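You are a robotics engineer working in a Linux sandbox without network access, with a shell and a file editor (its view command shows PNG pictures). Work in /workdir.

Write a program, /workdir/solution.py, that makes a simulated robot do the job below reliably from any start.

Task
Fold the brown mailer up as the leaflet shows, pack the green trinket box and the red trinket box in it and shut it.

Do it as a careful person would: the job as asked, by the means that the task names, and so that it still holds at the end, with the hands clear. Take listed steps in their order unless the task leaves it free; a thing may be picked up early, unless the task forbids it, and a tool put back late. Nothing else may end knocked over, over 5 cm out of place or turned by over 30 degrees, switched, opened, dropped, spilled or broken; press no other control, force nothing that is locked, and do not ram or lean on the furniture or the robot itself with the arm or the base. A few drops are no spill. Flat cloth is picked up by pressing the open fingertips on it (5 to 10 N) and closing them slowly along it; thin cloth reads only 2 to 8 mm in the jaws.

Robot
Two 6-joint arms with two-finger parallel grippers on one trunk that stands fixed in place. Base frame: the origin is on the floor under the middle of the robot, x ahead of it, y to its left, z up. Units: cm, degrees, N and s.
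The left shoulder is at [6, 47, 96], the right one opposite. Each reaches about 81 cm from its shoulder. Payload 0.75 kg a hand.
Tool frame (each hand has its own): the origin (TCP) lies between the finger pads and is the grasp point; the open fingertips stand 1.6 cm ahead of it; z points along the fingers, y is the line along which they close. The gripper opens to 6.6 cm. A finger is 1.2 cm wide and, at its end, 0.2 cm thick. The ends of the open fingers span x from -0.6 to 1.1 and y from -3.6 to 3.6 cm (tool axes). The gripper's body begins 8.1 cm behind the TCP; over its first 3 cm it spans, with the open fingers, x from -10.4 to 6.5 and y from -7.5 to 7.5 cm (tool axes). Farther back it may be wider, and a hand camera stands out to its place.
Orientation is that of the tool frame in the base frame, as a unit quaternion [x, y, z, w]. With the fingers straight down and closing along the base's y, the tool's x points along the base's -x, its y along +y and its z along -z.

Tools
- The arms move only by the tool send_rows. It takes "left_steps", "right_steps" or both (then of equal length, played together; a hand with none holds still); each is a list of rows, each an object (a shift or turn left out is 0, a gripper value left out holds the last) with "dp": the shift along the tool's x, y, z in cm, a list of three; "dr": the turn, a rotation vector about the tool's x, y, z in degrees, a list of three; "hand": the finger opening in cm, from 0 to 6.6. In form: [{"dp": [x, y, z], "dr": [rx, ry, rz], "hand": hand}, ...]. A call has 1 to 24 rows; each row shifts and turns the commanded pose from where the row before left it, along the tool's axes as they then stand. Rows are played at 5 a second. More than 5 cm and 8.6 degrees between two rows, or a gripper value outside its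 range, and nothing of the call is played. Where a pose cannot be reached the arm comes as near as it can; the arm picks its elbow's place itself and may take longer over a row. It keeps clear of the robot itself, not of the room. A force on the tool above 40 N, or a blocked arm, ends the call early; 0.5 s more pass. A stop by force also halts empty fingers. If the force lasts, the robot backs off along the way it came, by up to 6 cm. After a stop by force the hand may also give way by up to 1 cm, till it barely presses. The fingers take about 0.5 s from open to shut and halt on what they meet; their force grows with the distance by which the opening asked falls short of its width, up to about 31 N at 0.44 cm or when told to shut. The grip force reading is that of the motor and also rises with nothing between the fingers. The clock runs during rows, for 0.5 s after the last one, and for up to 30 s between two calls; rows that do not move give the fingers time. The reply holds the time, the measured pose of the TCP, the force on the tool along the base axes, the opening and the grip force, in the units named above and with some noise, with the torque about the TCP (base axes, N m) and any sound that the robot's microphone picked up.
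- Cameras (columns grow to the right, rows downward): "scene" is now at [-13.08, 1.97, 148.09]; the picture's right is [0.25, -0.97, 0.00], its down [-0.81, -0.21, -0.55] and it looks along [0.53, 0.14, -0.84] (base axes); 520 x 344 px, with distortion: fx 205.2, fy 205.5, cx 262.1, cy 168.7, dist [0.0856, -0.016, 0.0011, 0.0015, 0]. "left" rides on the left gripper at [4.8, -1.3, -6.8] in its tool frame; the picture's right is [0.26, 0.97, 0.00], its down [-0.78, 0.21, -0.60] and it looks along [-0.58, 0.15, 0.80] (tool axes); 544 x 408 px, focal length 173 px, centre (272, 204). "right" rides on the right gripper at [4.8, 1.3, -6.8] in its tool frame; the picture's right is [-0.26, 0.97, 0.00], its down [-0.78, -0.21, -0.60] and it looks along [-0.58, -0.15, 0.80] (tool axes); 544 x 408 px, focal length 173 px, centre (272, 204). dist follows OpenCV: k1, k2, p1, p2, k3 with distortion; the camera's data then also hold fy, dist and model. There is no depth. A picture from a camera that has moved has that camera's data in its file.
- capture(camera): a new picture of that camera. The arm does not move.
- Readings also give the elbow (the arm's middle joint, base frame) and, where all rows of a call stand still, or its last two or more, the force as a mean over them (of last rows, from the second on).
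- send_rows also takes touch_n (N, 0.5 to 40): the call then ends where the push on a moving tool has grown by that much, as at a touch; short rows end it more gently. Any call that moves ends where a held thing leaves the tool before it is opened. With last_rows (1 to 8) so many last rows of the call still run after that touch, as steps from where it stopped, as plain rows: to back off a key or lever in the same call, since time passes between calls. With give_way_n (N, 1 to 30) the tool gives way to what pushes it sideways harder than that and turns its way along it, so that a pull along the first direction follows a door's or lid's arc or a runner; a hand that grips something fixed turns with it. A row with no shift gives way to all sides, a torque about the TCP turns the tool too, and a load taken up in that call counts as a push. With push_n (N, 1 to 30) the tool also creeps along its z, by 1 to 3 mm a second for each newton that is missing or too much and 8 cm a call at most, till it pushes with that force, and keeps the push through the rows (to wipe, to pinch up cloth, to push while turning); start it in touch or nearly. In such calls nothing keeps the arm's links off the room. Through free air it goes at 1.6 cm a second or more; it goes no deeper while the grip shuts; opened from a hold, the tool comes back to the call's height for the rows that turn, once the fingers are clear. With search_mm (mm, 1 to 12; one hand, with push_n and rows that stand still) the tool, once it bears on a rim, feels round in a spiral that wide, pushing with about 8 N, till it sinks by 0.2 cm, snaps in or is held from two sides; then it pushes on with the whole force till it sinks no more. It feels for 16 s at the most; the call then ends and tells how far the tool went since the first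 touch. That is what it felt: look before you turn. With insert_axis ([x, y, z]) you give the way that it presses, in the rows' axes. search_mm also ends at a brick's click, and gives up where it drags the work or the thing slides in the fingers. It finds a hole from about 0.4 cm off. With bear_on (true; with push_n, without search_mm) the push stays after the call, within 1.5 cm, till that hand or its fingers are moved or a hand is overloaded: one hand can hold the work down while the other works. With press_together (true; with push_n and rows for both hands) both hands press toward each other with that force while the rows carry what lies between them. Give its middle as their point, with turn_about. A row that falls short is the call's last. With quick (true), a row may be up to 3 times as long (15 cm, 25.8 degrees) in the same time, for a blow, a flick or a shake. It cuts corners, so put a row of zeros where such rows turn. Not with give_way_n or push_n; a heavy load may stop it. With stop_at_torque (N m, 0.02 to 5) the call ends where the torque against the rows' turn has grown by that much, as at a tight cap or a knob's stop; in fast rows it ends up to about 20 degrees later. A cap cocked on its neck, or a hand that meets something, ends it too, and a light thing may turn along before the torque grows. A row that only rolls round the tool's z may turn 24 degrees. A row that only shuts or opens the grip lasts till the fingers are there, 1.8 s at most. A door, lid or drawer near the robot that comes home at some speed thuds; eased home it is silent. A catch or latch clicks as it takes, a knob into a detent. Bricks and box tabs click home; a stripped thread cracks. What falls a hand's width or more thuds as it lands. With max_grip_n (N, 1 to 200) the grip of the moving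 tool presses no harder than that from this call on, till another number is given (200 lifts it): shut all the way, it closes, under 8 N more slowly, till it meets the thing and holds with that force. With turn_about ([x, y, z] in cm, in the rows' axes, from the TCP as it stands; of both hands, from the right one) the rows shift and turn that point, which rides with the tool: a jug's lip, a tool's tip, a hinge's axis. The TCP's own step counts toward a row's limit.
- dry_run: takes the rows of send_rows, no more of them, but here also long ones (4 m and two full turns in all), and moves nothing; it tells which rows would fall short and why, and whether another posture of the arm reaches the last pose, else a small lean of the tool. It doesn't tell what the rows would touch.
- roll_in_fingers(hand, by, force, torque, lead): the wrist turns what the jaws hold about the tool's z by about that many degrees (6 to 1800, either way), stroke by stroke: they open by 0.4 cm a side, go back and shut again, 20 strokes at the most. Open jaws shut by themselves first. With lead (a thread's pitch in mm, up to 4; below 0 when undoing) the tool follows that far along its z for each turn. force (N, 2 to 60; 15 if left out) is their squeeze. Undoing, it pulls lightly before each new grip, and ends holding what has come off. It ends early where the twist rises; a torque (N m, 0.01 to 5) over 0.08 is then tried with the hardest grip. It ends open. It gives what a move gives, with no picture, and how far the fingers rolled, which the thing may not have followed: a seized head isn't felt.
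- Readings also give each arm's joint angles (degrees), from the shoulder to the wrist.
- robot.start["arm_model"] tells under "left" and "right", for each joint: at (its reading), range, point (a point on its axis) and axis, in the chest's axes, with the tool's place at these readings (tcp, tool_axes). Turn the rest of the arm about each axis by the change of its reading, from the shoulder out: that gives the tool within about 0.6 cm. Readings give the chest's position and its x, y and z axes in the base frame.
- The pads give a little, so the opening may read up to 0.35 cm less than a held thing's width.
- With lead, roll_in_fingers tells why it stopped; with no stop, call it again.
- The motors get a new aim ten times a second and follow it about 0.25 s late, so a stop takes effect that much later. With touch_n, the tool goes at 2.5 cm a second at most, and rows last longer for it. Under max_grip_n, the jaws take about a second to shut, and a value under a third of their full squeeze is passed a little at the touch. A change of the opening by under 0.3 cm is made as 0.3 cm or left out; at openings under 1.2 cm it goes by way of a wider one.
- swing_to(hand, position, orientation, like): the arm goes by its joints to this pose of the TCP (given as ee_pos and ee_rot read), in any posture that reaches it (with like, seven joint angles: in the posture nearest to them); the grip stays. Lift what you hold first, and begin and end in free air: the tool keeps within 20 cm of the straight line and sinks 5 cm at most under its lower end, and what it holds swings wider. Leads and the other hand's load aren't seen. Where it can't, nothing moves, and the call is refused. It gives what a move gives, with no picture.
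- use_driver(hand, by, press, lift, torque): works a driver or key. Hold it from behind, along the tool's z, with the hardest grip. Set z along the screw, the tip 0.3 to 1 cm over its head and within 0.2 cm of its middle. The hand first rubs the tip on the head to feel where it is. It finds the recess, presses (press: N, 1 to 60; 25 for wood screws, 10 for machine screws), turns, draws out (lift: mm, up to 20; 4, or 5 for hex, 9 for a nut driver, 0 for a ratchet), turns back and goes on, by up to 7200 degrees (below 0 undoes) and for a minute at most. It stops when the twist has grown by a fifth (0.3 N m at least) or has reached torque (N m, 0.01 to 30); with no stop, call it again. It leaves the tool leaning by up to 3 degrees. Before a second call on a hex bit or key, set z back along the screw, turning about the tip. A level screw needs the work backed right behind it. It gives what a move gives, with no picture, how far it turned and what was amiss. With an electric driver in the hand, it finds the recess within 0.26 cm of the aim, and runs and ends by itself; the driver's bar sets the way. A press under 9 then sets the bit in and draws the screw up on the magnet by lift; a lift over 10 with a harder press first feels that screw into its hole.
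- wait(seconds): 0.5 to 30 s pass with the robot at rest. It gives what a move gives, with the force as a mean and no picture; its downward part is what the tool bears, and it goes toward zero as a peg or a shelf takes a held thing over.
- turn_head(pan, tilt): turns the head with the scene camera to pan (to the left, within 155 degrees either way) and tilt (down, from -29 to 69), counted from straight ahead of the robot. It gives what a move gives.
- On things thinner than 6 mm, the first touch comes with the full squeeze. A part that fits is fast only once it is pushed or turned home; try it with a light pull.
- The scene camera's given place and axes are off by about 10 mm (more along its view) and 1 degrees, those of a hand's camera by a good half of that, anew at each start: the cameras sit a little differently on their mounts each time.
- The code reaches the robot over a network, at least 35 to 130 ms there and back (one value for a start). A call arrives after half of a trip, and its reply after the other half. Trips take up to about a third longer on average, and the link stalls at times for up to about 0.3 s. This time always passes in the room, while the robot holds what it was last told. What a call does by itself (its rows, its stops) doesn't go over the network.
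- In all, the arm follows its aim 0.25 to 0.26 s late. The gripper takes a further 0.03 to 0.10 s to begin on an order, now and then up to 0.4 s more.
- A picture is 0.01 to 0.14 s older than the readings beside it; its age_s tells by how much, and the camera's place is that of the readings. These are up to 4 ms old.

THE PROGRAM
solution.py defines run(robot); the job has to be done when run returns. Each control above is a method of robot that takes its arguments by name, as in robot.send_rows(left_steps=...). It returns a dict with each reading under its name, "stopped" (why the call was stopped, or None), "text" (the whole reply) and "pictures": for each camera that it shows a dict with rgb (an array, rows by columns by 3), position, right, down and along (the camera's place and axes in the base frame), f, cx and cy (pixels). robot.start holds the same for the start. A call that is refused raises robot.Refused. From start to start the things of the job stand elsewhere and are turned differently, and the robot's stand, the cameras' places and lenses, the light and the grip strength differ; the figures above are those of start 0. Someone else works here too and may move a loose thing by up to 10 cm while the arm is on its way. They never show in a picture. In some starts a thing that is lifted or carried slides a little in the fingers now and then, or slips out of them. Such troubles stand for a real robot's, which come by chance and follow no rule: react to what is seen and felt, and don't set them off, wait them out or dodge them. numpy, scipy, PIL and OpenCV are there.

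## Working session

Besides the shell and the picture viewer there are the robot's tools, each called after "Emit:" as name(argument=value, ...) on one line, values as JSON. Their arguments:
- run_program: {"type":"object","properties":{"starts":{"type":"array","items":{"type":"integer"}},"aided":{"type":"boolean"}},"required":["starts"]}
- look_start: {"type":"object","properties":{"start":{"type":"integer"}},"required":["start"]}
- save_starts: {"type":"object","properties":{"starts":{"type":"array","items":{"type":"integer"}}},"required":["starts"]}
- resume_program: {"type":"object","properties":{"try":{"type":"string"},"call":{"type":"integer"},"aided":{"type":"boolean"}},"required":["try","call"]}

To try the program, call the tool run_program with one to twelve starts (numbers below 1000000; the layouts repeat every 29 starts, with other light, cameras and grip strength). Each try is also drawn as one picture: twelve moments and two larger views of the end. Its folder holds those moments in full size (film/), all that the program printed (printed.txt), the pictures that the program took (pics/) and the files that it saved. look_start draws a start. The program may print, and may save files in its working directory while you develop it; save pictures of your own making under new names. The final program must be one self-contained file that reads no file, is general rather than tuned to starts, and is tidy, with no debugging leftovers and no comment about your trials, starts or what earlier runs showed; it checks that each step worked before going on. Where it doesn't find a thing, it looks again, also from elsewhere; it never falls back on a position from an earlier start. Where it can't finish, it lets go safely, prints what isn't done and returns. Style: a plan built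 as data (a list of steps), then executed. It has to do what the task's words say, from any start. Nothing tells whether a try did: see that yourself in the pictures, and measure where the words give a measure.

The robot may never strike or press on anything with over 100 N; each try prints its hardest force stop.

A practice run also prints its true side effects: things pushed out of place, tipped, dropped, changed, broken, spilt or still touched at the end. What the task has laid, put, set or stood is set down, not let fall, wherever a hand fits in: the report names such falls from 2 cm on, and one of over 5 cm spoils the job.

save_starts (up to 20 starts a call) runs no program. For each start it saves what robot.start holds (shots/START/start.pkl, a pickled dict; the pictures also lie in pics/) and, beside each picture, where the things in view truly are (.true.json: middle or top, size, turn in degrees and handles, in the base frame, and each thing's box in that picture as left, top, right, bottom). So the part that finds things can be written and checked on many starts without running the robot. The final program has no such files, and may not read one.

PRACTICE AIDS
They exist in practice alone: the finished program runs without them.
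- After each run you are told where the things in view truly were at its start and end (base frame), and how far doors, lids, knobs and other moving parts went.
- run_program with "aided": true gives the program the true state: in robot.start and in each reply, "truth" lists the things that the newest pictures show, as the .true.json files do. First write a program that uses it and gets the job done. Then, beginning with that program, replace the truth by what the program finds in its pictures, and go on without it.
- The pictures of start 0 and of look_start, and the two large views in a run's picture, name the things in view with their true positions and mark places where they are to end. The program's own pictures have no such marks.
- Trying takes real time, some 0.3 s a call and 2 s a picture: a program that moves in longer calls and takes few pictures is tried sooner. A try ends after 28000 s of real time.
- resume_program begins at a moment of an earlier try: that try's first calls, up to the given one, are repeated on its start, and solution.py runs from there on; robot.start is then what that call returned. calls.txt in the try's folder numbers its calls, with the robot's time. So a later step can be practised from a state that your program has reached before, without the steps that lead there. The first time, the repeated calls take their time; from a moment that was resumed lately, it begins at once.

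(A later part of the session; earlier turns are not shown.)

Emit:
run_program(starts=[94,95,96,97,98,99,100,101,102,103,114,119])

```text
start 94: the program ran to its end; ended at 1667 s after 1026 calls; force stops 0; side effects: none; picture: runs/078_start94/film.png
truly, at the start (base frame, cm): brown mailer middle [32.6, 3.6, 74.1], turned -42.0 degrees; green trinket box middle [56.3, -11.3, 75.7], turned -50.0 degrees; brown mailer inside top [32.9, 3.9, 74.3], turned -42.0 degrees; red trinket box middle [61.1, -16.9, 75.7], turned -50.0 degrees; brown mailer back wall middle [38.1, 9.8, 74.1], turned to -0.0 degrees (shut 90.0, open 0.0); brown mailer left back ear middle [30.2, 16.7, 74.1], turned to 0.0 degrees (shut 90.0, open 0.0); brown mailer left outer wall middle [24.4, 10.9, 74.1], turned to -0.0 degrees (shut 90.0, open 0.0); brown mailer left wall top middle [22.2, 12.9, 74.1], turned to 0.0 degrees (shut 90.0, open 0.0); brown mailer lid middle [43.5, 15.9, 74.1], turned to -0.0 degrees (shut 90.0, open 0.0); brown mailer left lid wing middle [36.8, 22.0, 74.1], turned to 0.0 degrees (shut 90.0, open 0.0); brown mailer left inner wall middle [20.0, 14.8, 74.1], turned to 0.0 degrees (shut 90.0, open 0.0); brown mailer right front ear middle [35.0, -9.5, 74.1], turned to -0.0 degrees (shut 90.0, open 0.0); brown mailer front wall middle [27.1, -2.6, 74.1], turned to 0.0 degrees (shut 90.0, open 0.0); brown mailer right back ear middle [45.9, 2.8, 74.1], turned to 0.0 degrees (shut 90.0, open 0.0); brown mailer left front ear middle [19.4, 4.4, 74.1], turned to -0.0 degrees (shut 90.0, open 0.0); brown mailer right outer wall middle [40.8, -3.7, 74.1], turned to -0.0 degrees (shut 90.0, open 0.0)
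truly, at the end (base frame, cm): brown mailer right wall top middle [35.9, -5.9, 79.4], turned to 91.0 degrees (shut 90.0, open 0.0); brown mailer left wall top middle [30.5, 9.2, 79.5], turned to 88.8 degrees (shut 90.0, open 0.0); brown mailer right outer wall middle [36.0, -6.2, 76.8], turned to 89.5 degrees (shut 90.0, open 0.0); brown mailer right inner wall middle [35.8, -5.6, 76.8], turned to 88.2 degrees (shut 90.0, open 0.0); brown mailer left outer wall middle [30.4, 9.5, 76.8], turned to 89.5 degrees (shut 90.0, open 0.0); brown mailer left inner wall middle [30.7, 8.8, 76.9], turned to 90.5 degrees (shut 90.0, open 0.0); brown mailer left lid wing middle [30.8, 8.4, 77.3], turned to 90.4 degrees (shut 90.0, open 0.0)
truly, parts that move: brown mailer back wall turns from 90 (shut) to 0 (open) degrees: -0 at the start, -0 to 92.5 on the way, 91.4 at the end; brown mailer left back ear turns from 90 (shut) to 0 (open) degrees: 0 at the start, 0 to 172 on the way, 89.5 at the end; brown mailer left outer wall turns from 90 (shut) to 0 (open) degrees: -0 at the start, -0 to 90.5 on the way, 89.5 at the end; brown mailer left wall top turns from 90 (shut) to 0 (open) degrees: 0 at the start, 0 to 89 on the way, 88.8 at the end; brown mailer lid turns from 90 (shut) to 0 (open) degrees: -0 at the start, -0.5 to 91 on the way, 91 at the end; brown mailer left lid wing turns from 90 (shut) to 0 (open) degrees: 0 at the start, 0 to 172 on the way, 90.4 at the end; brown mailer left inner wall turns from 90 (shut) to 0 (open) degrees: 0 at the start, -0.1 to 105.9 on the way, 90.5 at the end; brown mailer right front ear turns from 90 (shut) to 0 (open) degrees: -0 at the start, -75.4 to 163.6 on the way, 89.5 at the end
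The mailer is folded, packed and shut.

start 95: the program ran to its end; ended at 1544 s after 934 calls; force stops 0; side effects: none; picture: runs/078_start95/film.png
truly, at the start (base frame, cm): brown mailer middle [34.6, 15.9, 74.1], turned -57.0 degrees; green trinket box middle [59.7, -7.7, 75.7], turned -73.0 degrees; brown mailer inside top [35.0, 16.1, 74.3], turned -57.0 degrees; red trinket box middle [61.9, -14.8, 75.7], turned -73.0 degrees; brown mailer left lid wing middle [43.7, 32.5, 74.1], turned to 0.0 degrees (shut 90.0, open 0.0); brown mailer lid middle [48.5, 24.8, 74.1], turned to -0.0 degrees (shut 90.0, open 0.0); brown mailer tuck flap middle [55.0, 29.0, 74.1], turned to -0.0 degrees (shut 90.0, open 0.0); mailer leaflet middle [67.9, 37.7, 87.3], turned -52.0 degrees; brown mailer left back ear middle [35.9, 29.1, 74.1], turned to 0.0 degrees (shut 90.0, open 0.0); brown mailer back wall middle [41.6, 20.4, 74.1], turned to -0.0 degrees (shut 90.0, open 0.0); brown mailer right lid wing middle [53.5, 17.2, 74.1], turned to 0.0 degrees (shut 90.0, open 0.0); brown mailer left outer wall middle [28.7, 25.1, 74.1], turned to -0.0 degrees (shut 90.0, open 0.0); brown mailer right back ear middle [47.2, 11.5, 74.1], turned to 0.0 degrees (shut 90.0, open 0.0); brown mailer left wall top middle [27.1, 27.7, 74.1], turned to 0.0 degrees (shut 90.0, open 0.0); brown mailer left inner wall middle [25.5, 30.1, 74.1], turned to 0.0 degrees (shut 90.0, open 0.0); brown mailer right outer wall middle [40.6, 6.6, 74.1], turned to -0.0 degrees (shut 90.0, open 0.0)
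truly, at the end (base frame, cm): brown mailer left wall top middle [33.6, 10.1, 79.5], turned to 88.3 degrees (shut 90.0, open 0.0); brown mailer left outer wall middle [33.4, 10.4, 76.8], turned to 89.5 degrees (shut 90.0, open 0.0); brown mailer right wall top middle [41.4, -3.9, 79.5], turned to 89.5 degrees (shut 90.0, open 0.0); brown mailer left inner wall middle [33.8, 9.8, 76.9], turned to 90.9 degrees (shut 90.0, open 0.0); brown mailer left lid wing middle [34.0, 9.4, 77.3], turned to 90.4 degrees (shut 90.0, open 0.0)
truly, parts that move: brown mailer left lid wing turns from 90 (shut) to 0 (open) degrees: 0 at the start, 0 to 172 on the way, 90.4 at the end; brown mailer lid turns from 90 (shut) to 0 (open) degrees: -0 at the start, -0.4 to 91.2 on the way, 91.2 at the end; brown mailer tuck flap turns from 90 (shut) to 0 (open) degrees: -0 at the start, -0 to 122.3 on the way, 88.3 at the end; brown mailer left back ear turns from 90 (shut) to 0 (open) degrees: 0 at the start, 0 to 172 on the way, 89.5 at the end; brown mailer back wall turns from 90 (shut) to 0 (open) degrees: -0 at the start, -0.1 to 92.4 on the way, 91.2 at the end; brown mailer right lid wing turns from 90 (shut) to 0 (open) degrees: 0 at the start, 0 to 172 on the way, 90.9 at the end; brown mailer left outer wall turns from 90 (shut) to 0 (open) degrees: -0 at the start, -0 to 90.5 on the way, 89.5 at the end; brown mailer right back ear turns from 90 (shut) to 0 (open) degrees: 0 at the start, 0 to 172 on the way, 89.5 at the end
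The mailer is folded, packed and shut.

start 96: the program ran to its end; ended at 1653 s after 1012 calls; force stops 0; side effects: none; picture: runs/078_start96/film.png
truly, at the start (base frame, cm): brown mailer middle [33.7, 6.5, 74.1], turned -43.0 degrees; green trinket box middle [60.3, -10.7, 75.7], turned 89.0 degrees; brown mailer inside top [34.0, 6.8, 74.3], turned -43.0 degrees; red trinket box middle [60.4, -3.3, 75.7], turned 89.0 degrees; brown mailer left back ear middle [31.7, 19.6, 74.1], turned to 0.0 degrees (shut 90.0, open 0.0); brown mailer back wall middle [39.4, 12.5, 74.1], turned to -0.0 degrees (shut 90.0, open 0.0); brown mailer left outer wall middle [25.7, 14.0, 74.1], turned to -0.0 degrees (shut 90.0, open 0.0); brown mailer left wall top middle [23.5, 16.1, 74.1], turned to 0.0 degrees (shut 90.0, open 0.0); brown mailer left lid wing middle [38.5, 24.8, 74.1], turned to 0.0 degrees (shut 90.0, open 0.0); brown mailer left inner wall middle [21.4, 18.1, 74.1], turned to 0.0 degrees (shut 90.0, open 0.0); brown mailer lid middle [45.0, 18.4, 74.1], turned to -0.0 degrees (shut 90.0, open 0.0); brown mailer left front ear middle [20.5, 7.7, 74.1], turned to -0.0 degrees (shut 90.0, open 0.0); brown mailer right front ear middle [35.7, -6.7, 74.1], turned to -0.0 degrees (shut 90.0, open 0.0); brown mailer front wall middle [28.0, 0.5, 74.1], turned to -0.0 degrees (shut 90.0, open 0.0); brown mailer right back ear middle [46.9, 5.2, 74.1], turned to 0.0 degrees (shut 90.0, open 0.0); brown mailer right outer wall middle [41.7, -1.1, 74.1], turned to -0.0 degrees (shut 90.0, open 0.0)
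truly, at the end (base frame, cm): brown mailer left wall top middle [35.8, 11.3, 79.4], turned to 92.0 degrees (shut 90.0, open 0.0); brown mailer right wall top middle [39.0, -4.4, 79.5], turned to 89.7 degrees (shut 90.0, open 0.0); brown mailer left outer wall middle [35.7, 11.6, 76.8], turned to 89.5 degrees (shut 90.0, open 0.0); brown mailer left lid wing middle [35.9, 10.5, 77.3], turned to 88.8 degrees (shut 90.0, open 0.0); brown mailer left inner wall middle [35.8, 10.9, 76.8], turned to 87.2 degrees (shut 90.0, open 0.0); brown mailer right outer wall middle [39.0, -4.8, 76.8], turned to 89.5 degrees (shut 90.0, open 0.0); brown mailer right inner wall middle [38.9, -4.1, 76.9], turned to 89.5 degrees (shut 90.0, open 0.0)
truly, parts that move: brown mailer left back ear turns from 90 (shut) to 0 (open) degrees: 0 at the start, 0 to 172 on the way, 89.5 at the end; brown mailer back wall turns from 90 (shut) to 0 (open) degrees: -0 at the start, -0.1 to 92.5 on the way, 91.2 at the end; brown mailer left outer wall turns from 90 (shut) to 0 (open) degrees: -0 at the start, -0 to 90.5 on the way, 89.5 at the end; brown mailer left wall top turns from 90 (shut) to 0 (open) degrees: 0 at the start, -0.1 to 92.1 on the way, 92 at the end; brown mailer left lid wing turns from 90 (shut) to 0 (open) degrees: 0 at the start, 0 to 171.2 on the way, 88.8 at the end; brown mailer left inner wall turns from 90 (shut) to 0 (open) degrees: 0 at the start, -0.1 to 105.5 on the way, 87.2 at the end; brown mailer lid turns from 90 (shut) to 0 (open) degrees: -0 at the start, -0.4 to 91.2 on the way, 91.2 at the end; brown mailer left front ear turns from 90 (shut) to 0 (open) degrees: -0 at the start, -76.4 to 164.5 on the way, 89.5 at the end
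The mailer is folded, packed and shut.

start 97: the program ran to its end; ended at 1735 s after 1031 calls; force stops 0; side effects: none; picture: runs/078_start97/film.png
truly, at the start (base frame, cm): brown mailer middle [26.1, 15.5, 74.1], turned -33.0 degrees; green trinket box middle [63.5, 7.5, 75.7], turned -127.0 degrees; brown mailer inside top [26.3, 15.8, 74.3], turned -33.0 degrees; red trinket box middle [59.1, 1.5, 75.7], turned -127.0 degrees; brown mailer right front ear middle [30.4, 2.9, 74.1], turned to -0.0 degrees (shut 90.0, open 0.0); brown mailer right inner wall middle [40.3, 6.2, 74.1], turned to 0.0 degrees (shut 90.0, open 0.0); brown mailer right wall top middle [37.8, 7.8, 74.1], turned to 0.0 degrees (shut 90.0, open 0.0); brown mailer right outer wall middle [35.3, 9.5, 74.1], turned to -0.0 degrees (shut 90.0, open 0.0); brown mailer lid middle [35.1, 29.3, 74.1], turned to -0.0 degrees (shut 90.0, open 0.0); brown mailer tuck flap middle [39.3, 35.8, 74.1], turned to -0.0 degrees (shut 90.0, open 0.0); brown mailer left lid wing middle [27.5, 34.3, 74.1], turned to 0.0 degrees (shut 90.0, open 0.0); brown mailer right lid wing middle [42.8, 24.4, 74.1], turned to 0.0 degrees (shut 90.0, open 0.0); brown mailer back wall middle [30.6, 22.5, 74.1], turned to -0.0 degrees (shut 90.0, open 0.0); brown mailer front wall middle [21.6, 8.6, 74.1], turned to -0.0 degrees (shut 90.0, open 0.0); brown mailer left back ear middle [21.8, 28.0, 74.1], turned to 0.0 degrees (shut 90.0, open 0.0); brown mailer right back ear middle [39.3, 16.6, 74.1], turned to 0.0 degrees (shut 90.0, open 0.0)
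truly, at the end (base frame, cm): brown mailer left wall top middle [32.1, 11.8, 79.5], turned to 89.1 degrees (shut 90.0, open 0.0); brown mailer right wall top middle [35.7, -3.8, 79.5], turned to 89.6 degrees (shut 90.0, open 0.0); brown mailer left outer wall middle [32.0, 12.1, 76.8], turned to 89.5 degrees (shut 90.0, open 0.0); brown mailer left inner wall middle [32.2, 11.4, 76.9], turned to 90.1 degrees (shut 90.0, open 0.0); brown mailer left lid wing middle [32.3, 11.0, 77.3], turned to 91.6 degrees (shut 90.0, open 0.0); brown mailer right outer wall middle [35.8, -4.1, 76.8], turned to 89.5 degrees (shut 90.0, open 0.0); brown mailer right inner wall middle [35.6, -3.4, 76.9], turned to 89.7 degrees (shut 90.0, open 0.0); brown mailer right lid wing middle [35.5, -3.0, 77.3], turned to 90.3 degrees (shut 90.0, open 0.0); mailer leaflet middle [67.9, 39.0, 87.3], turned -62.0 degrees
truly, parts that move: brown mailer right front ear turns from 90 (shut) to 0 (open) degrees: -0 at the start, -74.8 to 155.9 on the way, 89.5 at the end; brown mailer right inner wall turns from 90 (shut) to 0 (open) degrees: 0 at the start, 0 to 107.2 on the way, 89.7 at the end; brown mailer right wall top turns from 90 (shut) to 0 (open) degrees: 0 at the start, 0 to 98.3 on the way, 89.6 at the end; brown mailer right outer wall turns from 90 (shut) to 0 (open) degrees: -0 at the start, -0 to 90.5 on the way, 89.5 at the end; brown mailer lid turns from 90 (shut) to 0 (open) degrees: -0 at the start, -0.5 to 91.2 on the way, 91.1 at the end; brown mailer tuck flap turns from 90 (shut) to 0 (open) degrees: -0 at the start, -0 to 126.2 on the way, 88.4 at the end; brown mailer left lid wing turns from 90 (shut) to 0 (open) degrees: 0 at the start, 0 to 172 on the way, 91.6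 at the end; brown mailer right lid wing turns from 90 (shut) to 0 (open) degrees: 0 at the start, 0 to 172 on the way, 90.3 at the end
The mailer is folded, packed and shut.

start 98: the program ran to its end; ended at 1668 s after 1014 calls; force stops 0; side effects: none; picture: runs/078_start98/film.png
truly, at the start (base frame, cm): brown mailer middle [37.5, 11.5, 74.1], turned -34.0 degrees; green trinket box middle [59.0, -14.1, 75.7], turned 93.0 degrees; brown mailer inside top [37.7, 11.9, 74.3], turned -34.0 degrees; red trinket box middle [58.6, -6.7, 75.7], turned 93.0 degrees; brown mailer left outer wall middle [28.4, 17.7, 74.1], turned to -0.0 degrees (shut 90.0, open 0.0); brown mailer left wall top middle [25.9, 19.4, 74.1], turned to 0.0 degrees (shut 90.0, open 0.0); brown mailer left back ear middle [33.4, 24.2, 74.1], turned to 0.0 degrees (shut 90.0, open 0.0); brown mailer left inner wall middle [23.4, 21.0, 74.1], turned to 0.0 degrees (shut 90.0, open 0.0); brown mailer left front ear middle [24.2, 10.6, 74.1], turned to -0.0 degrees (shut 90.0, open 0.0); brown mailer back wall middle [42.1, 18.4, 74.1], turned to -0.0 degrees (shut 90.0, open 0.0); brown mailer front wall middle [32.9, 4.7, 74.1], turned to 0.0 degrees (shut 90.0, open 0.0); brown mailer left lid wing middle [39.2, 30.4, 74.1], turned to 0.0 degrees (shut 90.0, open 0.0); brown mailer lid middle [46.7, 25.2, 74.1], turned to -0.0 degrees (shut 90.0, open 0.0); brown mailer right front ear middle [41.6, -1.1, 74.1], turned to -0.0 degrees (shut 90.0, open 0.0); brown mailer right outer wall middle [46.6, 5.4, 74.1], turned to -0.0 degrees (shut 90.0, open 0.0); brown mailer right back ear middle [50.7, 12.5, 74.1], turned to 0.0 degrees (shut 90.0, open 0.0)
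truly, at the end (base frame, cm): brown mailer right wall top middle [37.6, -5.7, 79.5], turned to 89.5 degrees (shut 90.0, open 0.0); brown mailer left wall top middle [34.4, 10.0, 79.5], turned to 89.8 degrees (shut 90.0, open 0.0); brown mailer right outer wall middle [37.7, -6.0, 76.8], turned to 89.5 degrees (shut 90.0, open 0.0); brown mailer right inner wall middle [37.5, -5.3, 76.9], turned to 89.7 degrees (shut 90.0, open 0.0); brown mailer left outer wall middle [34.3, 10.4, 76.8], turned to 89.5 degrees (shut 90.0, open 0.0); brown mailer left inner wall middle [34.5, 9.7, 76.9], turned to 89.4 degrees (shut 90.0, open 0.0); brown mailer left lid wing middle [34.6, 9.2, 77.3], turned to 90.2 degrees (shut 90.0, open 0.0)
truly, parts that move: brown mailer left outer wall turns from 90 (shut) to 0 (open) degrees: -0 at the start, -0 to 90.5 on the way, 89.5 at the end; brown mailer left wall top turns from 90 (shut) to 0 (open) degrees: 0 at the start, 0 to 89.9 on the way, 89.8 at the end; brown mailer left back ear turns from 90 (shut) to 0 (open) degrees: 0 at the start, 0 to 172 on the way, 89.5 at the end; brown mailer left inner wall turns from 90 (shut) to 0 (open) degrees: 0 at the start, -0.1 to 108.3 on the way, 89.4 at the end; brown mailer left front ear turns from 90 (shut) to 0 (open) degrees: -0 at the start, -63.4 to 165.1 on the way, 89.5 at the end; brown mailer back wall turns from 90 (shut) to 0 (open) degrees: -0 at the start, -0 to 92.5 on the way, 91.3 at the end; brown mailer front wall turns from 90 (shut) to 0 (open) degrees: 0 at the start, 0 to 157.2 on the way, 89.1 at the end; brown mailer left lid wing turns from 90 (shut) to 0 (open) degrees: 0 at the start, 0 to 172 on the way, 90.2 at the end
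The mailer is folded, packed and shut.

start 99: the program ran to its end; ended at 1597 s after 960 calls; force stops 0; side effects: none; picture: runs/078_start99/film.png
truly, at the start (base frame, cm): brown mailer middle [37.0, 13.0, 74.1], turned -26.0 degrees; green trinket box middle [55.3, -4.4, 75.7], turned -101.0 degrees; brown mailer inside top [37.2, 13.4, 74.3], turned -26.0 degrees; red trinket box middle [53.9, -11.7, 75.7], turned -101.0 degrees; brown mailer back wall middle [40.7, 20.5, 74.1], turned to -0.0 degrees (shut 90.0, open 0.0); brown mailer left back ear middle [31.2, 24.9, 74.1], turned to 0.0 degrees (shut 90.0, open 0.0); brown mailer left outer wall middle [27.1, 17.8, 74.1], turned to -0.0 degrees (shut 90.0, open 0.0); brown mailer lid middle [44.2, 27.8, 74.1], turned to -0.0 degrees (shut 90.0, open 0.0); brown mailer left lid wing middle [36.0, 31.9, 74.1], turned to 0.0 degrees (shut 90.0, open 0.0); brown mailer left wall top middle [24.4, 19.1, 74.1], turned to 0.0 degrees (shut 90.0, open 0.0); brown mailer right front ear middle [42.9, 1.1, 74.1], turned to -0.0 degrees (shut 90.0, open 0.0); brown mailer right back ear middle [50.0, 15.8, 74.1], turned to 0.0 degrees (shut 90.0, open 0.0); brown mailer left inner wall middle [21.8, 20.4, 74.1], turned to 0.0 degrees (shut 90.0, open 0.0); brown mailer front wall middle [33.5, 5.6, 74.1], turned to 0.0 degrees (shut 90.0, open 0.0); brown mailer left front ear middle [24.1, 10.2, 74.1], turned to -0.0 degrees (shut 90.0, open 0.0); brown mailer right outer wall middle [47.0, 8.3, 74.1], turned to -0.0 degrees (shut 90.0, open 0.0)
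truly, at the end (base frame, cm): brown mailer left wall top middle [36.6, 11.8, 79.4], turned to 91.2 degrees (shut 90.0, open 0.0); brown mailer left outer wall middle [36.5, 12.1, 76.8], turned to 89.5 degrees (shut 90.0, open 0.0); brown mailer left inner wall middle [36.7, 11.5, 76.8], turned to 88.0 degrees (shut 90.0, open 0.0); brown mailer left lid wing middle [36.9, 11.0, 77.3], turned to 91.3 degrees (shut 90.0, open 0.0); mailer leaflet middle [66.5, 41.1, 87.3], turned -62.0 degrees; brown mailer right wall top middle [42.0, -3.3, 79.4], turned to 92.6 degrees (shut 90.0, open 0.0)
truly, parts that move: brown mailer back wall turns from 90 (shut) to 0 (open) degrees: -0 at the start, -0.1 to 92.5 on the way, 91.3 at the end; brown mailer left back ear turns from 90 (shut) to 0 (open) degrees: 0 at the start, 0 to 172 on the way, 89.5 at the end; brown mailer left outer wall turns from 90 (shut) to 0 (open) degrees: -0 at the start, -0 to 90.6 on the way, 89.5 at the end; brown mailer lid turns from 90 (shut) to 0 (open) degrees: -0 at the start, -0.5 to 91.1 on the way, 91.1 at the end; brown mailer left lid wing turns from 90 (shut) to 0 (open) degrees: 0 at the start, 0 to 172 on the way, 91.3 at the end; brown mailer left wall top turns from 90 (shut) to 0 (open) degrees: 0 at the start, 0 to 98.9 on the way, 91.2 at the end; brown mailer right front ear turns from 90 (shut) to 0 (open) degrees: -0 at the start, -69.9 to 160.1 on the way, 89.5 at the end; brown mailer right back ear turns from 90 (shut) to 0 (open) degrees: 0 at the start, 0 to 172 on the way, 89.5 at the end
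The mailer is folded, packed and shut.

start 100: the program ran to its end; ended at 1547 s after 975 calls; force stops 0; side effects: none; picture: runs/078_start100/film.png
truly, at the start (base frame, cm): brown mailer middle [33.9, 19.2, 74.1], turned -46.0 degrees; green trinket box middle [61.9, -10.4, 75.7], turned 100.0 degrees; brown mailer inside top [34.2, 19.5, 74.3], turned -46.0 degrees; red trinket box middle [60.7, -3.2, 75.7], turned 100.0 degrees; brown mailer back wall middle [39.9, 25.0, 74.1], turned to -0.0 degrees (shut 90.0, open 0.0); brown mailer right outer wall middle [41.6, 11.3, 74.1], turned to -0.0 degrees (shut 90.0, open 0.0); brown mailer right back ear middle [47.1, 17.4, 74.1], turned to 0.0 degrees (shut 90.0, open 0.0); brown mailer front wall middle [28.0, 13.4, 74.1], turned to 0.0 degrees (shut 90.0, open 0.0); brown mailer left outer wall middle [26.3, 27.1, 74.1], turned to -0.0 degrees (shut 90.0, open 0.0); brown mailer left back ear middle [32.5, 32.4, 74.1], turned to 0.0 degrees (shut 90.0, open 0.0); brown mailer lid middle [45.7, 30.6, 74.1], turned to -0.0 degrees (shut 90.0, open 0.0); brown mailer right wall top middle [43.7, 9.2, 74.1], turned to 0.0 degrees (shut 90.0, open 0.0); brown mailer left wall top middle [24.2, 29.2, 74.1], turned to 0.0 degrees (shut 90.0, open 0.0); brown mailer right front ear middle [35.3, 6.0, 74.1], turned to -0.0 degrees (shut 90.0, open 0.0); brown mailer left front ear middle [20.8, 21.0, 74.1], turned to -0.0 degrees (shut 90.0, open 0.0); brown mailer right lid wing middle [52.2, 24.2, 74.1], turned to 0.0 degrees (shut 90.0, open 0.0)
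truly, at the end (base frame, cm): brown mailer left wall top middle [36.0, 11.9, 79.4], turned to 91.3 degrees (shut 90.0, open 0.0); brown mailer left outer wall middle [35.9, 12.2, 76.8], turned to 89.5 degrees (shut 90.0, open 0.0); brown mailer right wall top middle [39.0, -3.9, 79.4], turned to 93.3 degrees (shut 90.0, open 0.0); brown mailer left lid wing middle [36.2, 11.0, 77.3], turned to 91.5 degrees (shut 90.0, open 0.0); brown mailer right outer wall middle [39.1, -4.2, 76.8], turned to 89.5 degrees (shut 90.0, open 0.0)
truly, parts that move: brown mailer back wall turns from 90 (shut) to 0 (open) degrees: -0 at the start, -0 to 92.5 on the way, 91.2 at the end; brown mailer right outer wall turns from 90 (shut) to 0 (open) degrees: -0 at the start, -0 to 90.5 on the way, 89.5 at the end; brown mailer right back ear turns from 90 (shut) to 0 (open) degrees: 0 at the start, 0 to 172 on the way, 89.5 at the end; brown mailer front wall turns from 90 (shut) to 0 (open) degrees: 0 at the start, -0.1 to 158.2 on the way, 89.3 at the end; brown mailer left outer wall turns from 90 (shut) to 0 (open) degrees: -0 at the start, -2.5 to 90.5 on the way, 89.5 at the end; brown mailer left back ear turns from 90 (shut) to 0 (open) degrees: 0 at the start, 0 to 171.6 on the way, 89.5 at the end; brown mailer lid turns from 90 (shut) to 0 (open) degrees: -0 at the start, -0.5 to 91.2 on the way, 91.2 at the end; brown mailer right wall top turns from 90 (shut) to 0 (open) degrees: 0 at the start, 0 to 99.3 on the way, 93.3 at the end
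The mailer is folded, packed and shut.

start 101: the program ran to its end; ended at 1692 s after 1017 calls; force stops 0; side effects: none; picture: runs/078_start101/film.png
truly, at the start (base frame, cm): brown mailer middle [35.3, 15.5, 74.1], turned -82.0 degrees; green trinket box middle [65.6, -9.1, 75.7], turned -162.0 degrees; brown mailer inside top [35.7, 15.6, 74.3], turned -82.0 degrees; red trinket box middle [58.6, -11.4, 75.7], turned -162.0 degrees; brown mailer left outer wall middle [33.7, 26.4, 74.1], turned to -0.0 degrees (shut 90.0, open 0.0); brown mailer back wall middle [43.5, 16.7, 74.1], turned to -0.0 degrees (shut 90.0, open 0.0); brown mailer left back ear middle [41.9, 27.1, 74.1], turned to 0.0 degrees (shut 90.0, open 0.0); brown mailer left wall top middle [33.3, 29.4, 74.1], turned to 0.0 degrees (shut 90.0, open 0.0); brown mailer front wall middle [27.1, 14.3, 74.1], turned to 0.0 degrees (shut 90.0, open 0.0); brown mailer left front ear middle [25.7, 24.7, 74.1], turned to -0.0 degrees (shut 90.0, open 0.0); brown mailer left inner wall middle [32.9, 32.3, 74.1], turned to 0.0 degrees (shut 90.0, open 0.0); brown mailer lid middle [51.6, 17.9, 74.1], turned to -0.0 degrees (shut 90.0, open 0.0); brown mailer left lid wing middle [50.4, 27.0, 74.1], turned to 0.0 degrees (shut 90.0, open 0.0); brown mailer right outer wall middle [36.9, 4.7, 74.1], turned to -0.0 degrees (shut 90.0, open 0.0); brown mailer right back ear middle [44.9, 6.4, 74.1], turned to 0.0 degrees (shut 90.0, open 0.0); brown mailer right front ear middle [28.7, 4.0, 74.1], turned to -0.0 degrees (shut 90.0, open 0.0)
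truly, at the end (base frame, cm): brown mailer left wall top middle [35.1, 9.5, 79.5], turned to 89.8 degrees (shut 90.0, open 0.0); brown mailer right wall top middle [41.5, -5.2, 79.4], turned to 90.8 degrees (shut 90.0, open 0.0); brown mailer left outer wall middle [35.0, 9.8, 76.8], turned to 89.5 degrees (shut 90.0, open 0.0); brown mailer right outer wall middle [41.7, -5.5, 76.8], turned to 89.5 degrees (shut 90.0, open 0.0); brown mailer left inner wall middle [35.3, 9.1, 76.9], turned to 89.4 degrees (shut 90.0, open 0.0); brown mailer right inner wall middle [41.4, -4.9, 76.8], turned to 88.5 degrees (shut 90.0, open 0.0); brown mailer left lid wing middle [35.5, 8.7, 77.3], turned to 91.4 degrees (shut 90.0, open 0.0)
truly, parts that move: brown mailer left outer wall turns from 90 (shut) to 0 (open) degrees: -0 at the start, -0 to 90.6 on the way, 89.5 at the end; brown mailer back wall turns from 90 (shut) to 0 (open) degrees: -0 at the start, -0 to 92.5 on the way, 91.3 at the end; brown mailer left back ear turns from 90 (shut) to 0 (open) degrees: 0 at the start, 0 to 172 on the way, 89.5 at the end; brown mailer left wall top turns from 90 (shut) to 0 (open) degrees: 0 at the start, 0 to 90.1 on the way, 89.8 at the end; brown mailer front wall turns from 90 (shut) to 0 (open) degrees: 0 at the start, 0 to 156.2 on the way, 89.2 at the end; brown mailer left front ear turns from 90 (shut) to 0 (open) degrees: -0 at the start, -59.5 to 168 on the way, 89.5 at the end; brown mailer left inner wall turns from 90 (shut) to 0 (open) degrees: 0 at the start, -0.1 to 106.4 on the way, 89.4 at the end; brown mailer lid turns from 90 (shut) to 0 (open) degrees: -0 at the start, -0.4 to 91.1 on the way, 91.1 at the end
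The mailer is folded, packed and shut.

start 102: the program ran to its end; ended at 1651 s after 1003 calls; force stops 0; side effects: none; picture: runs/078_start102/film.png
truly, at the start (base frame, cm): brown mailer middle [28.5, 10.4, 74.1], turned -20.0 degrees; green trinket box middle [54.5, -12.9, 75.7], turned 120.0 degrees; brown mailer inside top [28.6, 10.8, 74.3], turned -20.0 degrees; red trinket box middle [50.9, -6.4, 75.7], turned 120.0 degrees; brown mailer right back ear middle [41.1, 14.5, 74.1], turned to 0.0 degrees (shut 90.0, open 0.0); brown mailer right lid wing middle [42.7, 22.9, 74.1], turned to 0.0 degrees (shut 90.0, open 0.0); brown mailer back wall middle [31.3, 18.2, 74.1], turned to -0.0 degrees (shut 90.0, open 0.0); brown mailer lid middle [34.0, 25.9, 74.1], turned to -0.0 degrees (shut 90.0, open 0.0); brown mailer right outer wall middle [38.8, 6.7, 74.1], turned to -0.0 degrees (shut 90.0, open 0.0); brown mailer right wall top middle [41.7, 5.7, 74.1], turned to 0.0 degrees (shut 90.0, open 0.0); brown mailer right inner wall middle [44.4, 4.7, 74.1], turned to 0.0 degrees (shut 90.0, open 0.0); brown mailer tuck flap middle [36.7, 33.2, 74.1], turned to -0.0 degrees (shut 90.0, open 0.0); brown mailer left lid wing middle [25.5, 29.1, 74.1], turned to 0.0 degrees (shut 90.0, open 0.0); brown mailer left back ear middle [21.4, 21.6, 74.1], turned to 0.0 degrees (shut 90.0, open 0.0); brown mailer right front ear middle [35.6, -0.8, 74.1], turned to -0.0 degrees (shut 90.0, open 0.0); brown mailer front wall middle [25.7, 2.6, 74.1], turned to 0.0 degrees (shut 90.0, open 0.0)
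truly, at the end (base frame, cm): mailer leaflet middle [61.6, 39.7, 87.3], turned -30.0 degrees; brown mailer right wall top middle [41.9, -6.0, 79.4], turned to 90.9 degrees (shut 90.0, open 0.0); brown mailer left wall top middle [34.2, 8.1, 79.4], turned to 93.2 degrees (shut 90.0, open 0.0); brown mailer right outer wall middle [42.0, -6.3, 76.8], turned to 89.5 degrees (shut 90.0, open 0.0); brown mailer right inner wall middle [41.7, -5.6, 76.8], turned to 88.3 degrees (shut 90.0, open 0.0)
truly, parts that move: brown mailer right back ear turns from 90 (shut) to 0 (open) degrees: 0 at the start, 0 to 172 on the way, 89.5 at the end; brown mailer right lid wing turns from 90 (shut) to 0 (open) degrees: 0 at the start, 0 to 172 on the way, 90.4 at the end; brown mailer back wall turns from 90 (shut) to 0 (open) degrees: -0 at the start, -0.1 to 92.5 on the way, 91.2 at the end; brown mailer lid turns from 90 (shut) to 0 (open) degrees: -0 at the start, -0.6 to 91.2 on the way, 91.2 at the end; brown mailer right outer wall turns from 90 (shut) to 0 (open) degrees: -0 at the start, -0 to 90.5 on the way, 89.5 at the end; brown mailer right wall top turns from 90 (shut) to 0 (open) degrees: 0 at the start, 0 to 99 on the way, 90.9 at the end; brown mailer right inner wall turns from 90 (shut) to 0 (open) degrees: 0 at the start, 0 to 109 on the way, 88.3 at the end; brown mailer tuck flap turns from 90 (shut) to 0 (open) degrees: -0 at the start, -0 to 125.2 on the way, 88.3 at the end
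The mailer is folded, packed and shut.

start 103: the program ran to its end; ended at 1609 s after 982 calls; force stops 0; side effects: none; picture: runs/078_start103/film.png
truly, at the start (base frame, cm): brown mailer middle [29.1, 9.4, 74.1], turned -21.0 degrees; green trinket box middle [54.3, -9.1, 75.7], turned 89.0 degrees; brown mailer inside top [29.3, 9.7, 74.3], turned -21.0 degrees; red trinket box middle [54.4, -1.7, 75.7], turned 89.0 degrees; brown mailer right lid wing middle [43.5, 21.6, 74.1], turned to 0.0 degrees (shut 90.0, open 0.0); brown mailer lid middle [34.9, 24.8, 74.1], turned to -0.0 degrees (shut 90.0, open 0.0); brown mailer tuck flap middle [37.7, 32.0, 74.1], turned to -0.0 degrees (shut 90.0, open 0.0); brown mailer right back ear middle [41.8, 13.3, 74.1], turned to 0.0 degrees (shut 90.0, open 0.0); brown mailer back wall middle [32.1, 17.2, 74.1], turned to -0.0 degrees (shut 90.0, open 0.0); brown mailer right front ear middle [36.0, -2.0, 74.1], turned to -0.0 degrees (shut 90.0, open 0.0); mailer leaflet middle [61.1, 41.2, 87.3], turned -38.0 degrees; brown mailer left lid wing middle [26.5, 28.1, 74.1], turned to 0.0 degrees (shut 90.0, open 0.0); brown mailer front wall middle [26.2, 1.6, 74.1], turned to 0.0 degrees (shut 90.0, open 0.0); brown mailer left back ear middle [22.2, 20.7, 74.1], turned to 0.0 degrees (shut 90.0, open 0.0); brown mailer right outer wall middle [39.4, 5.5, 74.1], turned to -0.0 degrees (shut 90.0, open 0.0); brown mailer right wall top middle [42.2, 4.4, 74.1], turned to 0.0 degrees (shut 90.0, open 0.0)
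truly, at the end (base frame, cm): mailer leaflet middle [61.1, 41.2, 87.3], turned -38.0 degrees; brown mailer right wall top middle [38.2, -7.2, 79.4], turned to 92.4 degrees (shut 90.0, open 0.0); brown mailer right outer wall middle [38.3, -7.5, 76.8], turned to 89.5 degrees (shut 90.0, open 0.0); brown mailer right inner wall middle [38.1, -6.8, 76.8], turned to 86.8 degrees (shut 90.0, open 0.0); brown mailer left wall top middle [33.3, 8.1, 79.5], turned to 90.1 degrees (shut 90.0, open 0.0)
truly, parts that move: brown mailer right lid wing turns from 90 (shut) to 0 (open) degrees: 0 at the start, 0 to 172 on the way, 91.6 at the end; brown mailer lid turns from 90 (shut) to 0 (open) degrees: -0 at the start, -0.3 to 91.2 on the way, 91.2 at the end; brown mailer tuck flap turns from 90 (shut) to 0 (open) degrees: -0 at the start, -0 to 126.6 on the way, 88.4 at the end; brown mailer right back ear turns from 90 (shut) to 0 (open) degrees: 0 at the start, 0 to 172 on the way, 89.5 at the end; brown mailer back wall turns from 90 (shut) to 0 (open) degrees: -0 at the start, -0.1 to 92.5 on the way, 91.3 at the end; brown mailer right front ear turns from 90 (shut) to 0 (open) degrees: -0 at the start, -75 to 165.6 on the way, 89.5 at the end; brown mailer left lid wing turns from 90 (shut) to 0 (open) degrees: 0 at the start, 0 to 172 on the way, 90.6 at the end; brown mailer front wall turns from 90 (shut) to 0 (open) degrees: 0 at the start, 0 to 160.2 on the way, 89.2 at the end
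The mailer is folded, packed and shut.

start 114: the program ran to its end; ended at 1724 s after 1042 calls; force stops 0; side effects: none; picture: runs/078_start114/film.png
truly, at the start (base frame, cm): brown mailer middle [30.4, 13.5, 74.1], turned -66.0 degrees; green trinket box middle [50.6, 1.9, 75.7], turned -74.0 degrees; brown mailer inside top [30.8, 13.7, 74.3], turned -66.0 degrees; red trinket box middle [52.6, -5.2, 75.7], turned -74.0 degrees; brown mailer right inner wall middle [37.4, -1.9, 74.1], turned to 0.0 degrees (shut 90.0, open 0.0); brown mailer right wall top middle [36.2, 0.8, 74.1], turned to 0.0 degrees (shut 90.0, open 0.0); brown mailer right outer wall middle [35.0, 3.5, 74.1], turned to -0.0 degrees (shut 90.0, open 0.0); brown mailer right front ear middle [27.3, 0.6, 74.1], turned to -0.0 degrees (shut 90.0, open 0.0); brown mailer right back ear middle [42.2, 7.4, 74.1], turned to 0.0 degrees (shut 90.0, open 0.0); goods board middle [51.6, -1.7, 74.3], turned -74.0 degrees; brown mailer back wall middle [38.0, 17.0, 74.1], turned to -0.0 degrees (shut 90.0, open 0.0); brown mailer front wall middle [22.9, 10.1, 74.1], turned to 0.0 degrees (shut 90.0, open 0.0); brown mailer left back ear middle [33.5, 26.4, 74.1], turned to 0.0 degrees (shut 90.0, open 0.0); brown mailer left lid wing middle [41.7, 28.7, 74.1], turned to 0.0 degrees (shut 90.0, open 0.0); brown mailer lid middle [45.4, 20.3, 74.1], turned to -0.0 degrees (shut 90.0, open 0.0); brown mailer left outer wall middle [25.9, 23.5, 74.1], turned to -0.0 degrees (shut 90.0, open 0.0)
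truly, at the end (base frame, cm): mailer leaflet middle [62.9, 48.3, 87.3], turned -37.0 degrees; brown mailer left wall top middle [34.0, 11.4, 79.4], turned to 91.0 degrees (shut 90.0, open 0.0); brown mailer right wall top middle [38.7, -3.9, 79.5], turned to 89.9 degrees (shut 90.0, open 0.0); brown mailer left outer wall middle [33.9, 11.7, 76.8], turned to 89.5 degrees (shut 90.0, open 0.0); brown mailer left inner wall middle [34.1, 11.1, 76.8], turned to 88.2 degrees (shut 90.0, open 0.0); brown mailer left lid wing middle [34.2, 10.6, 77.3], turned to 90.7 degrees (shut 90.0, open 0.0); brown mailer right outer wall middle [38.8, -4.2, 76.8], turned to 89.5 degrees (shut 90.0, open 0.0); brown mailer right inner wall middle [38.6, -3.5, 76.8], turned to 89.3 degrees (shut 90.0, open 0.0)
truly, parts that move: brown mailer right inner wall turns from 90 (shut) to 0 (open) degrees: 0 at the start, 0 to 110 on the way, 89.3 at the end; brown mailer right wall top turns from 90 (shut) to 0 (open) degrees: 0 at the start, -0.3 to 98.6 on the way, 89.9 at the end; brown mailer right outer wall turns from 90 (shut) to 0 (open) degrees: -0 at the start, -0 to 90.6 on the way, 89.5 at the end; brown mailer right front ear turns from 90 (shut) to 0 (open) degrees: -0 at the start, -32.7 to 169.8 on the way, 89.5 at the end; brown mailer right back ear turns from 90 (shut) to 0 (open) degrees: 0 at the start, 0 to 172 on the way, 89.5 at the end; brown mailer back wall turns from 90 (shut) to 0 (open) degrees: -0 at the start, -0 to 92.5 on the way, 91.3 at the end; brown mailer front wall turns from 90 (shut) to 0 (open) degrees: 0 at the start, 0 to 148.2 on the way, 89.1 at the end; brown mailer left back ear turns from 90 (shut) to 0 (open) degrees: 0 at the start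, 0 to 172 on the way, 89.5 at the end
The mailer is folded, packed and shut.

start 119: the program ran to its end; ended at 1829 s after 1114 calls; force stops 0; side effects: none; picture: runs/078_start119/film.png
truly, at the start (base frame, cm): brown mailer middle [33.3, 11.6, 74.1], turned -45.0 degrees; green trinket box middle [57.9, -15.1, 75.7], turned 42.0 degrees; brown mailer inside top [33.6, 11.9, 74.3], turned -45.0 degrees; red trinket box middle [63.4, -10.2, 75.7], turned 42.0 degrees; brown mailer back wall middle [39.2, 17.5, 74.1], turned to -0.0 degrees (shut 90.0, open 0.0); brown mailer left outer wall middle [25.5, 19.4, 74.1], turned to -0.0 degrees (shut 90.0, open 0.0); brown mailer left back ear middle [31.7, 24.8, 74.1], turned to 0.0 degrees (shut 90.0, open 0.0); brown mailer front wall middle [27.4, 5.8, 74.1], turned to 0.0 degrees (shut 90.0, open 0.0); brown mailer left wall top middle [23.4, 21.5, 74.1], turned to 0.0 degrees (shut 90.0, open 0.0); brown mailer left front ear middle [20.1, 13.2, 74.1], turned to -0.0 degrees (shut 90.0, open 0.0); brown mailer left inner wall middle [21.3, 23.6, 74.1], turned to 0.0 degrees (shut 90.0, open 0.0); brown mailer right outer wall middle [41.1, 3.8, 74.1], turned to -0.0 degrees (shut 90.0, open 0.0); brown mailer right back ear middle [46.5, 10.0, 74.1], turned to 0.0 degrees (shut 90.0, open 0.0); brown mailer lid middle [44.9, 23.2, 74.1], turned to -0.0 degrees (shut 90.0, open 0.0); brown mailer left lid wing middle [38.6, 29.8, 74.1], turned to 0.0 degrees (shut 90.0, open 0.0); brown mailer right front ear middle [34.9, -1.6, 74.1], turned to -0.0 degrees (shut 90.0, open 0.0)
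truly, at the end (base frame, cm): brown mailer right wall top middle [41.5, -9.8, 79.5], turned to 88.8 degrees (shut 90.0, open 0.0); brown mailer right outer wall middle [41.7, -10.1, 76.8], turned to 89.5 degrees (shut 90.0, open 0.0); brown mailer right inner wall middle [41.3, -9.4, 76.9], turned to 90.4 degrees (shut 90.0, open 0.0); brown mailer front wall middle [32.6, -5.6, 76.8], turned to 89.1 degrees (shut 90.0, open 0.0); brown mailer tuck flap middle [32.9, -5.5, 76.7], turned to 88.5 degrees (shut 90.0, open 0.0); brown mailer lid middle [37.6, -2.8, 79.2], turned to 91.1 degrees (shut 90.0, open 0.0)
truly, parts that move: brown mailer back wall turns from 90 (shut) to 0 (open) degrees: -0 at the start, -0 to 92.5 on the way, 91.3 at the end; brown mailer left outer wall turns from 90 (shut) to 0 (open) degrees: -0 at the start, -0.1 to 90.6 on the way, 89.5 at the end; brown mailer left back ear turns from 90 (shut) to 0 (open) degrees: 0 at the start, 0 to 172 on the way, 89.5 at the end; brown mailer front wall turns from 90 (shut) to 0 (open) degrees: 0 at the start, 0 to 160.6 on the way, 89.1 at the end; brown mailer left wall top turns from 90 (shut) to 0 (open) degrees: 0 at the start, 0 to 92.8 on the way, 91.9 at the end; brown mailer left front ear turns from 90 (shut) to 0 (open) degrees: -0 at the start, -76.6 to 170.7 on the way, 89.5 at the end; brown mailer left inner wall turns from 90 (shut) to 0 (open) degrees: 0 at the start, -0.2 to 106.6 on the way, 87.3 at the end; brown mailer right outer wall turns from 90 (shut) to 0 (open) degrees: -0 at the start, -0 to 90.5 on the way, 89.5 at the end
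The mailer is folded, packed and shut.
```

```bash
cd /workdir
ls runs/078_start94 runs/078_start94/film; ls runs/078_start94/pics | tail -5; cat /tmp/sheet.py; python3 - <<'EOF'
from PIL import Image, ImageDraw
import glob
S=[94,95,96,97,98,99,100,101,102,103,114,119]
sheet=Image.new('RGB',(4*400,3*300))
for i,s in enumerate(S):
    im=Image.open(f'/workdir/runs/078_start{s}/film.png').convert('RGB').crop((640,600,1280,1000)).resize((400,250)); sheet.paste(im,((i%4)*400,(i//4)*300+20)); ImageDraw.Draw(sheet).text(((i%4)*400+5,(i//4)*300+5),str(s))
sheet.save('/tmp/ends.png')
EOF
```

```text
runs/078_start94:
calls.txt
film
film.png
pics
printed.txt
solution.py

runs/078_start94/film:
00_0s.png
01_234s.png
02_537s.png
03_827s.png
04_974s.png
05_1123s.png
06_1267s.png
07_1358s.png
08_1435s.png
09_1559s.png
10_1612s.png
11_1667s.png
978_scene.png
998_left.json
998_left.png
999_right.json
999_right.png
import sys,glob
from PIL import Image, ImageDraw
d=sys.argv[1]; out=sys.argv[2]; names=sys.argv[3:]
W,H=400,300; n=len(names); cols=4; rows=(n+cols-1)//cols
S=Image.new('RGB',(W*cols,H*rows))
for i,k in enumerate(names):
    f=glob.glob(f'{d}/pics/{k}*.png')[0]; im=Image.open(f).convert('RGB').resize((W,H)); ImageDraw.Draw(im).text((4,4),f.split('/')[-1],fill=(255,255,0)); S.paste(im,((i%cols)*W,(i//cols)*H))
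S.save(out)
```

View /tmp/ends.png

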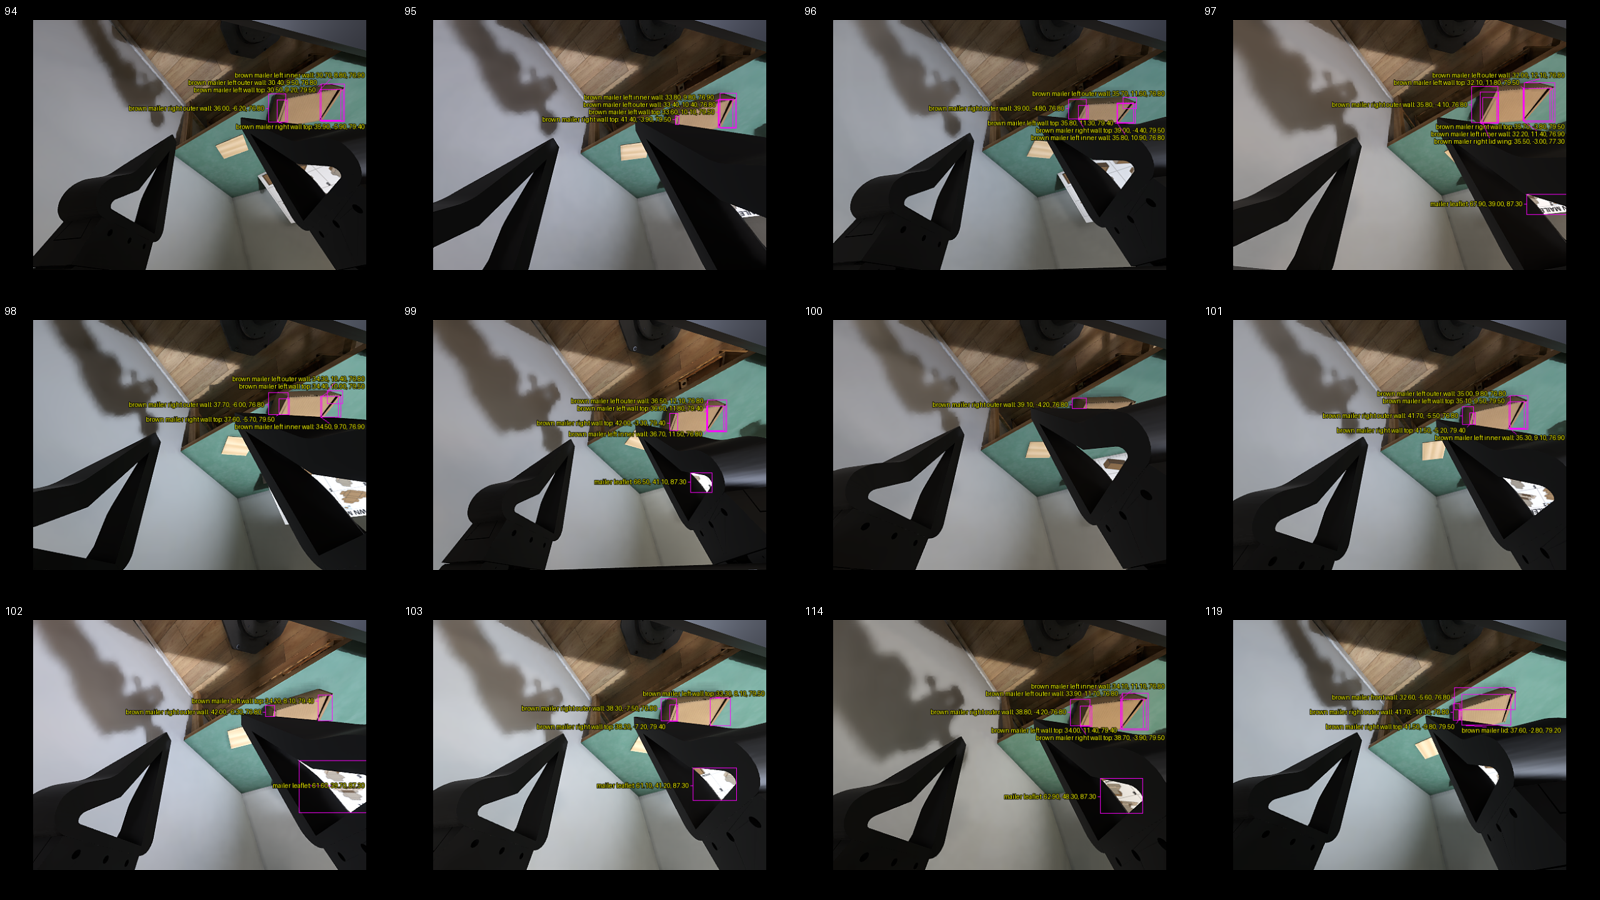

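```bash
cd /workdir && python3 - <<'EOF'
from PIL import Image, ImageDraw
import glob,re,json,numpy as np
S=[94,95,96,97,98,99,100,101,102,103,114,119]
sheet=Image.new('RGB',(6*260,4*220))
for i,s in enumerate(S):
    d=f'/workdir/runs/078_start{s}'
    film=sorted(glob.glob(d+'/film/*.png'))
    scenes=sorted(glob.glob(d+'/pics/*_scene.png'),key=lambda f:int(f.split('/')[-1].split('_')[0]))
    # the last head picture in which much red shows = just before shutting
    def red(f):
        a=np.asarray(Image.open(f).convert('RGB')).astype(float)[120:230,240:380]; return ((a[...,0]>1.9*a[...,1])&(a[...,0]>1.9*a[...,2])&(a[...,0]>50)).sum()
    tail=scenes[-22:]; r=[red(f) for f in tail]; k=max(j for j in range(len(tail)) if r[j]>0.6*max(r))
    for j,f in enumerate((tail[k],film[-1])):
        im=Image.open(f).convert('RGB'); sc=im.size[0]/520
        im=im.crop([int(v*sc) for v in (245,115,385,225)]).resize((260,204),Image.LANCZOS); x,y=((i%3)*2+j)*260,(i//3)*220
        sheet.paste(im,(x,y+14)); ImageDraw.Draw(sheet).text((x+4,y+1),f'{s} '+f.split('/')[-1])
sheet.save('/tmp/ends2.png')
EOF
grep -ciE "thud|stop" runs/078_start*/calls.txt; cat runs/078_start*/printed.txt | sort | uniq -c
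```

```text
runs/078_start100/calls.txt:0
runs/078_start101/calls.txt:0
runs/078_start102/calls.txt:0
runs/078_start103/calls.txt:0
runs/078_start114/calls.txt:0
runs/078_start119/calls.txt:0
runs/078_start94/calls.txt:0
runs/078_start95/calls.txt:0
runs/078_start96/calls.txt:0
runs/078_start97/calls.txt:0
runs/078_start98/calls.txt:0
runs/078_start99/calls.txt:0
     12 The mailer is folded, packed and shut.
```

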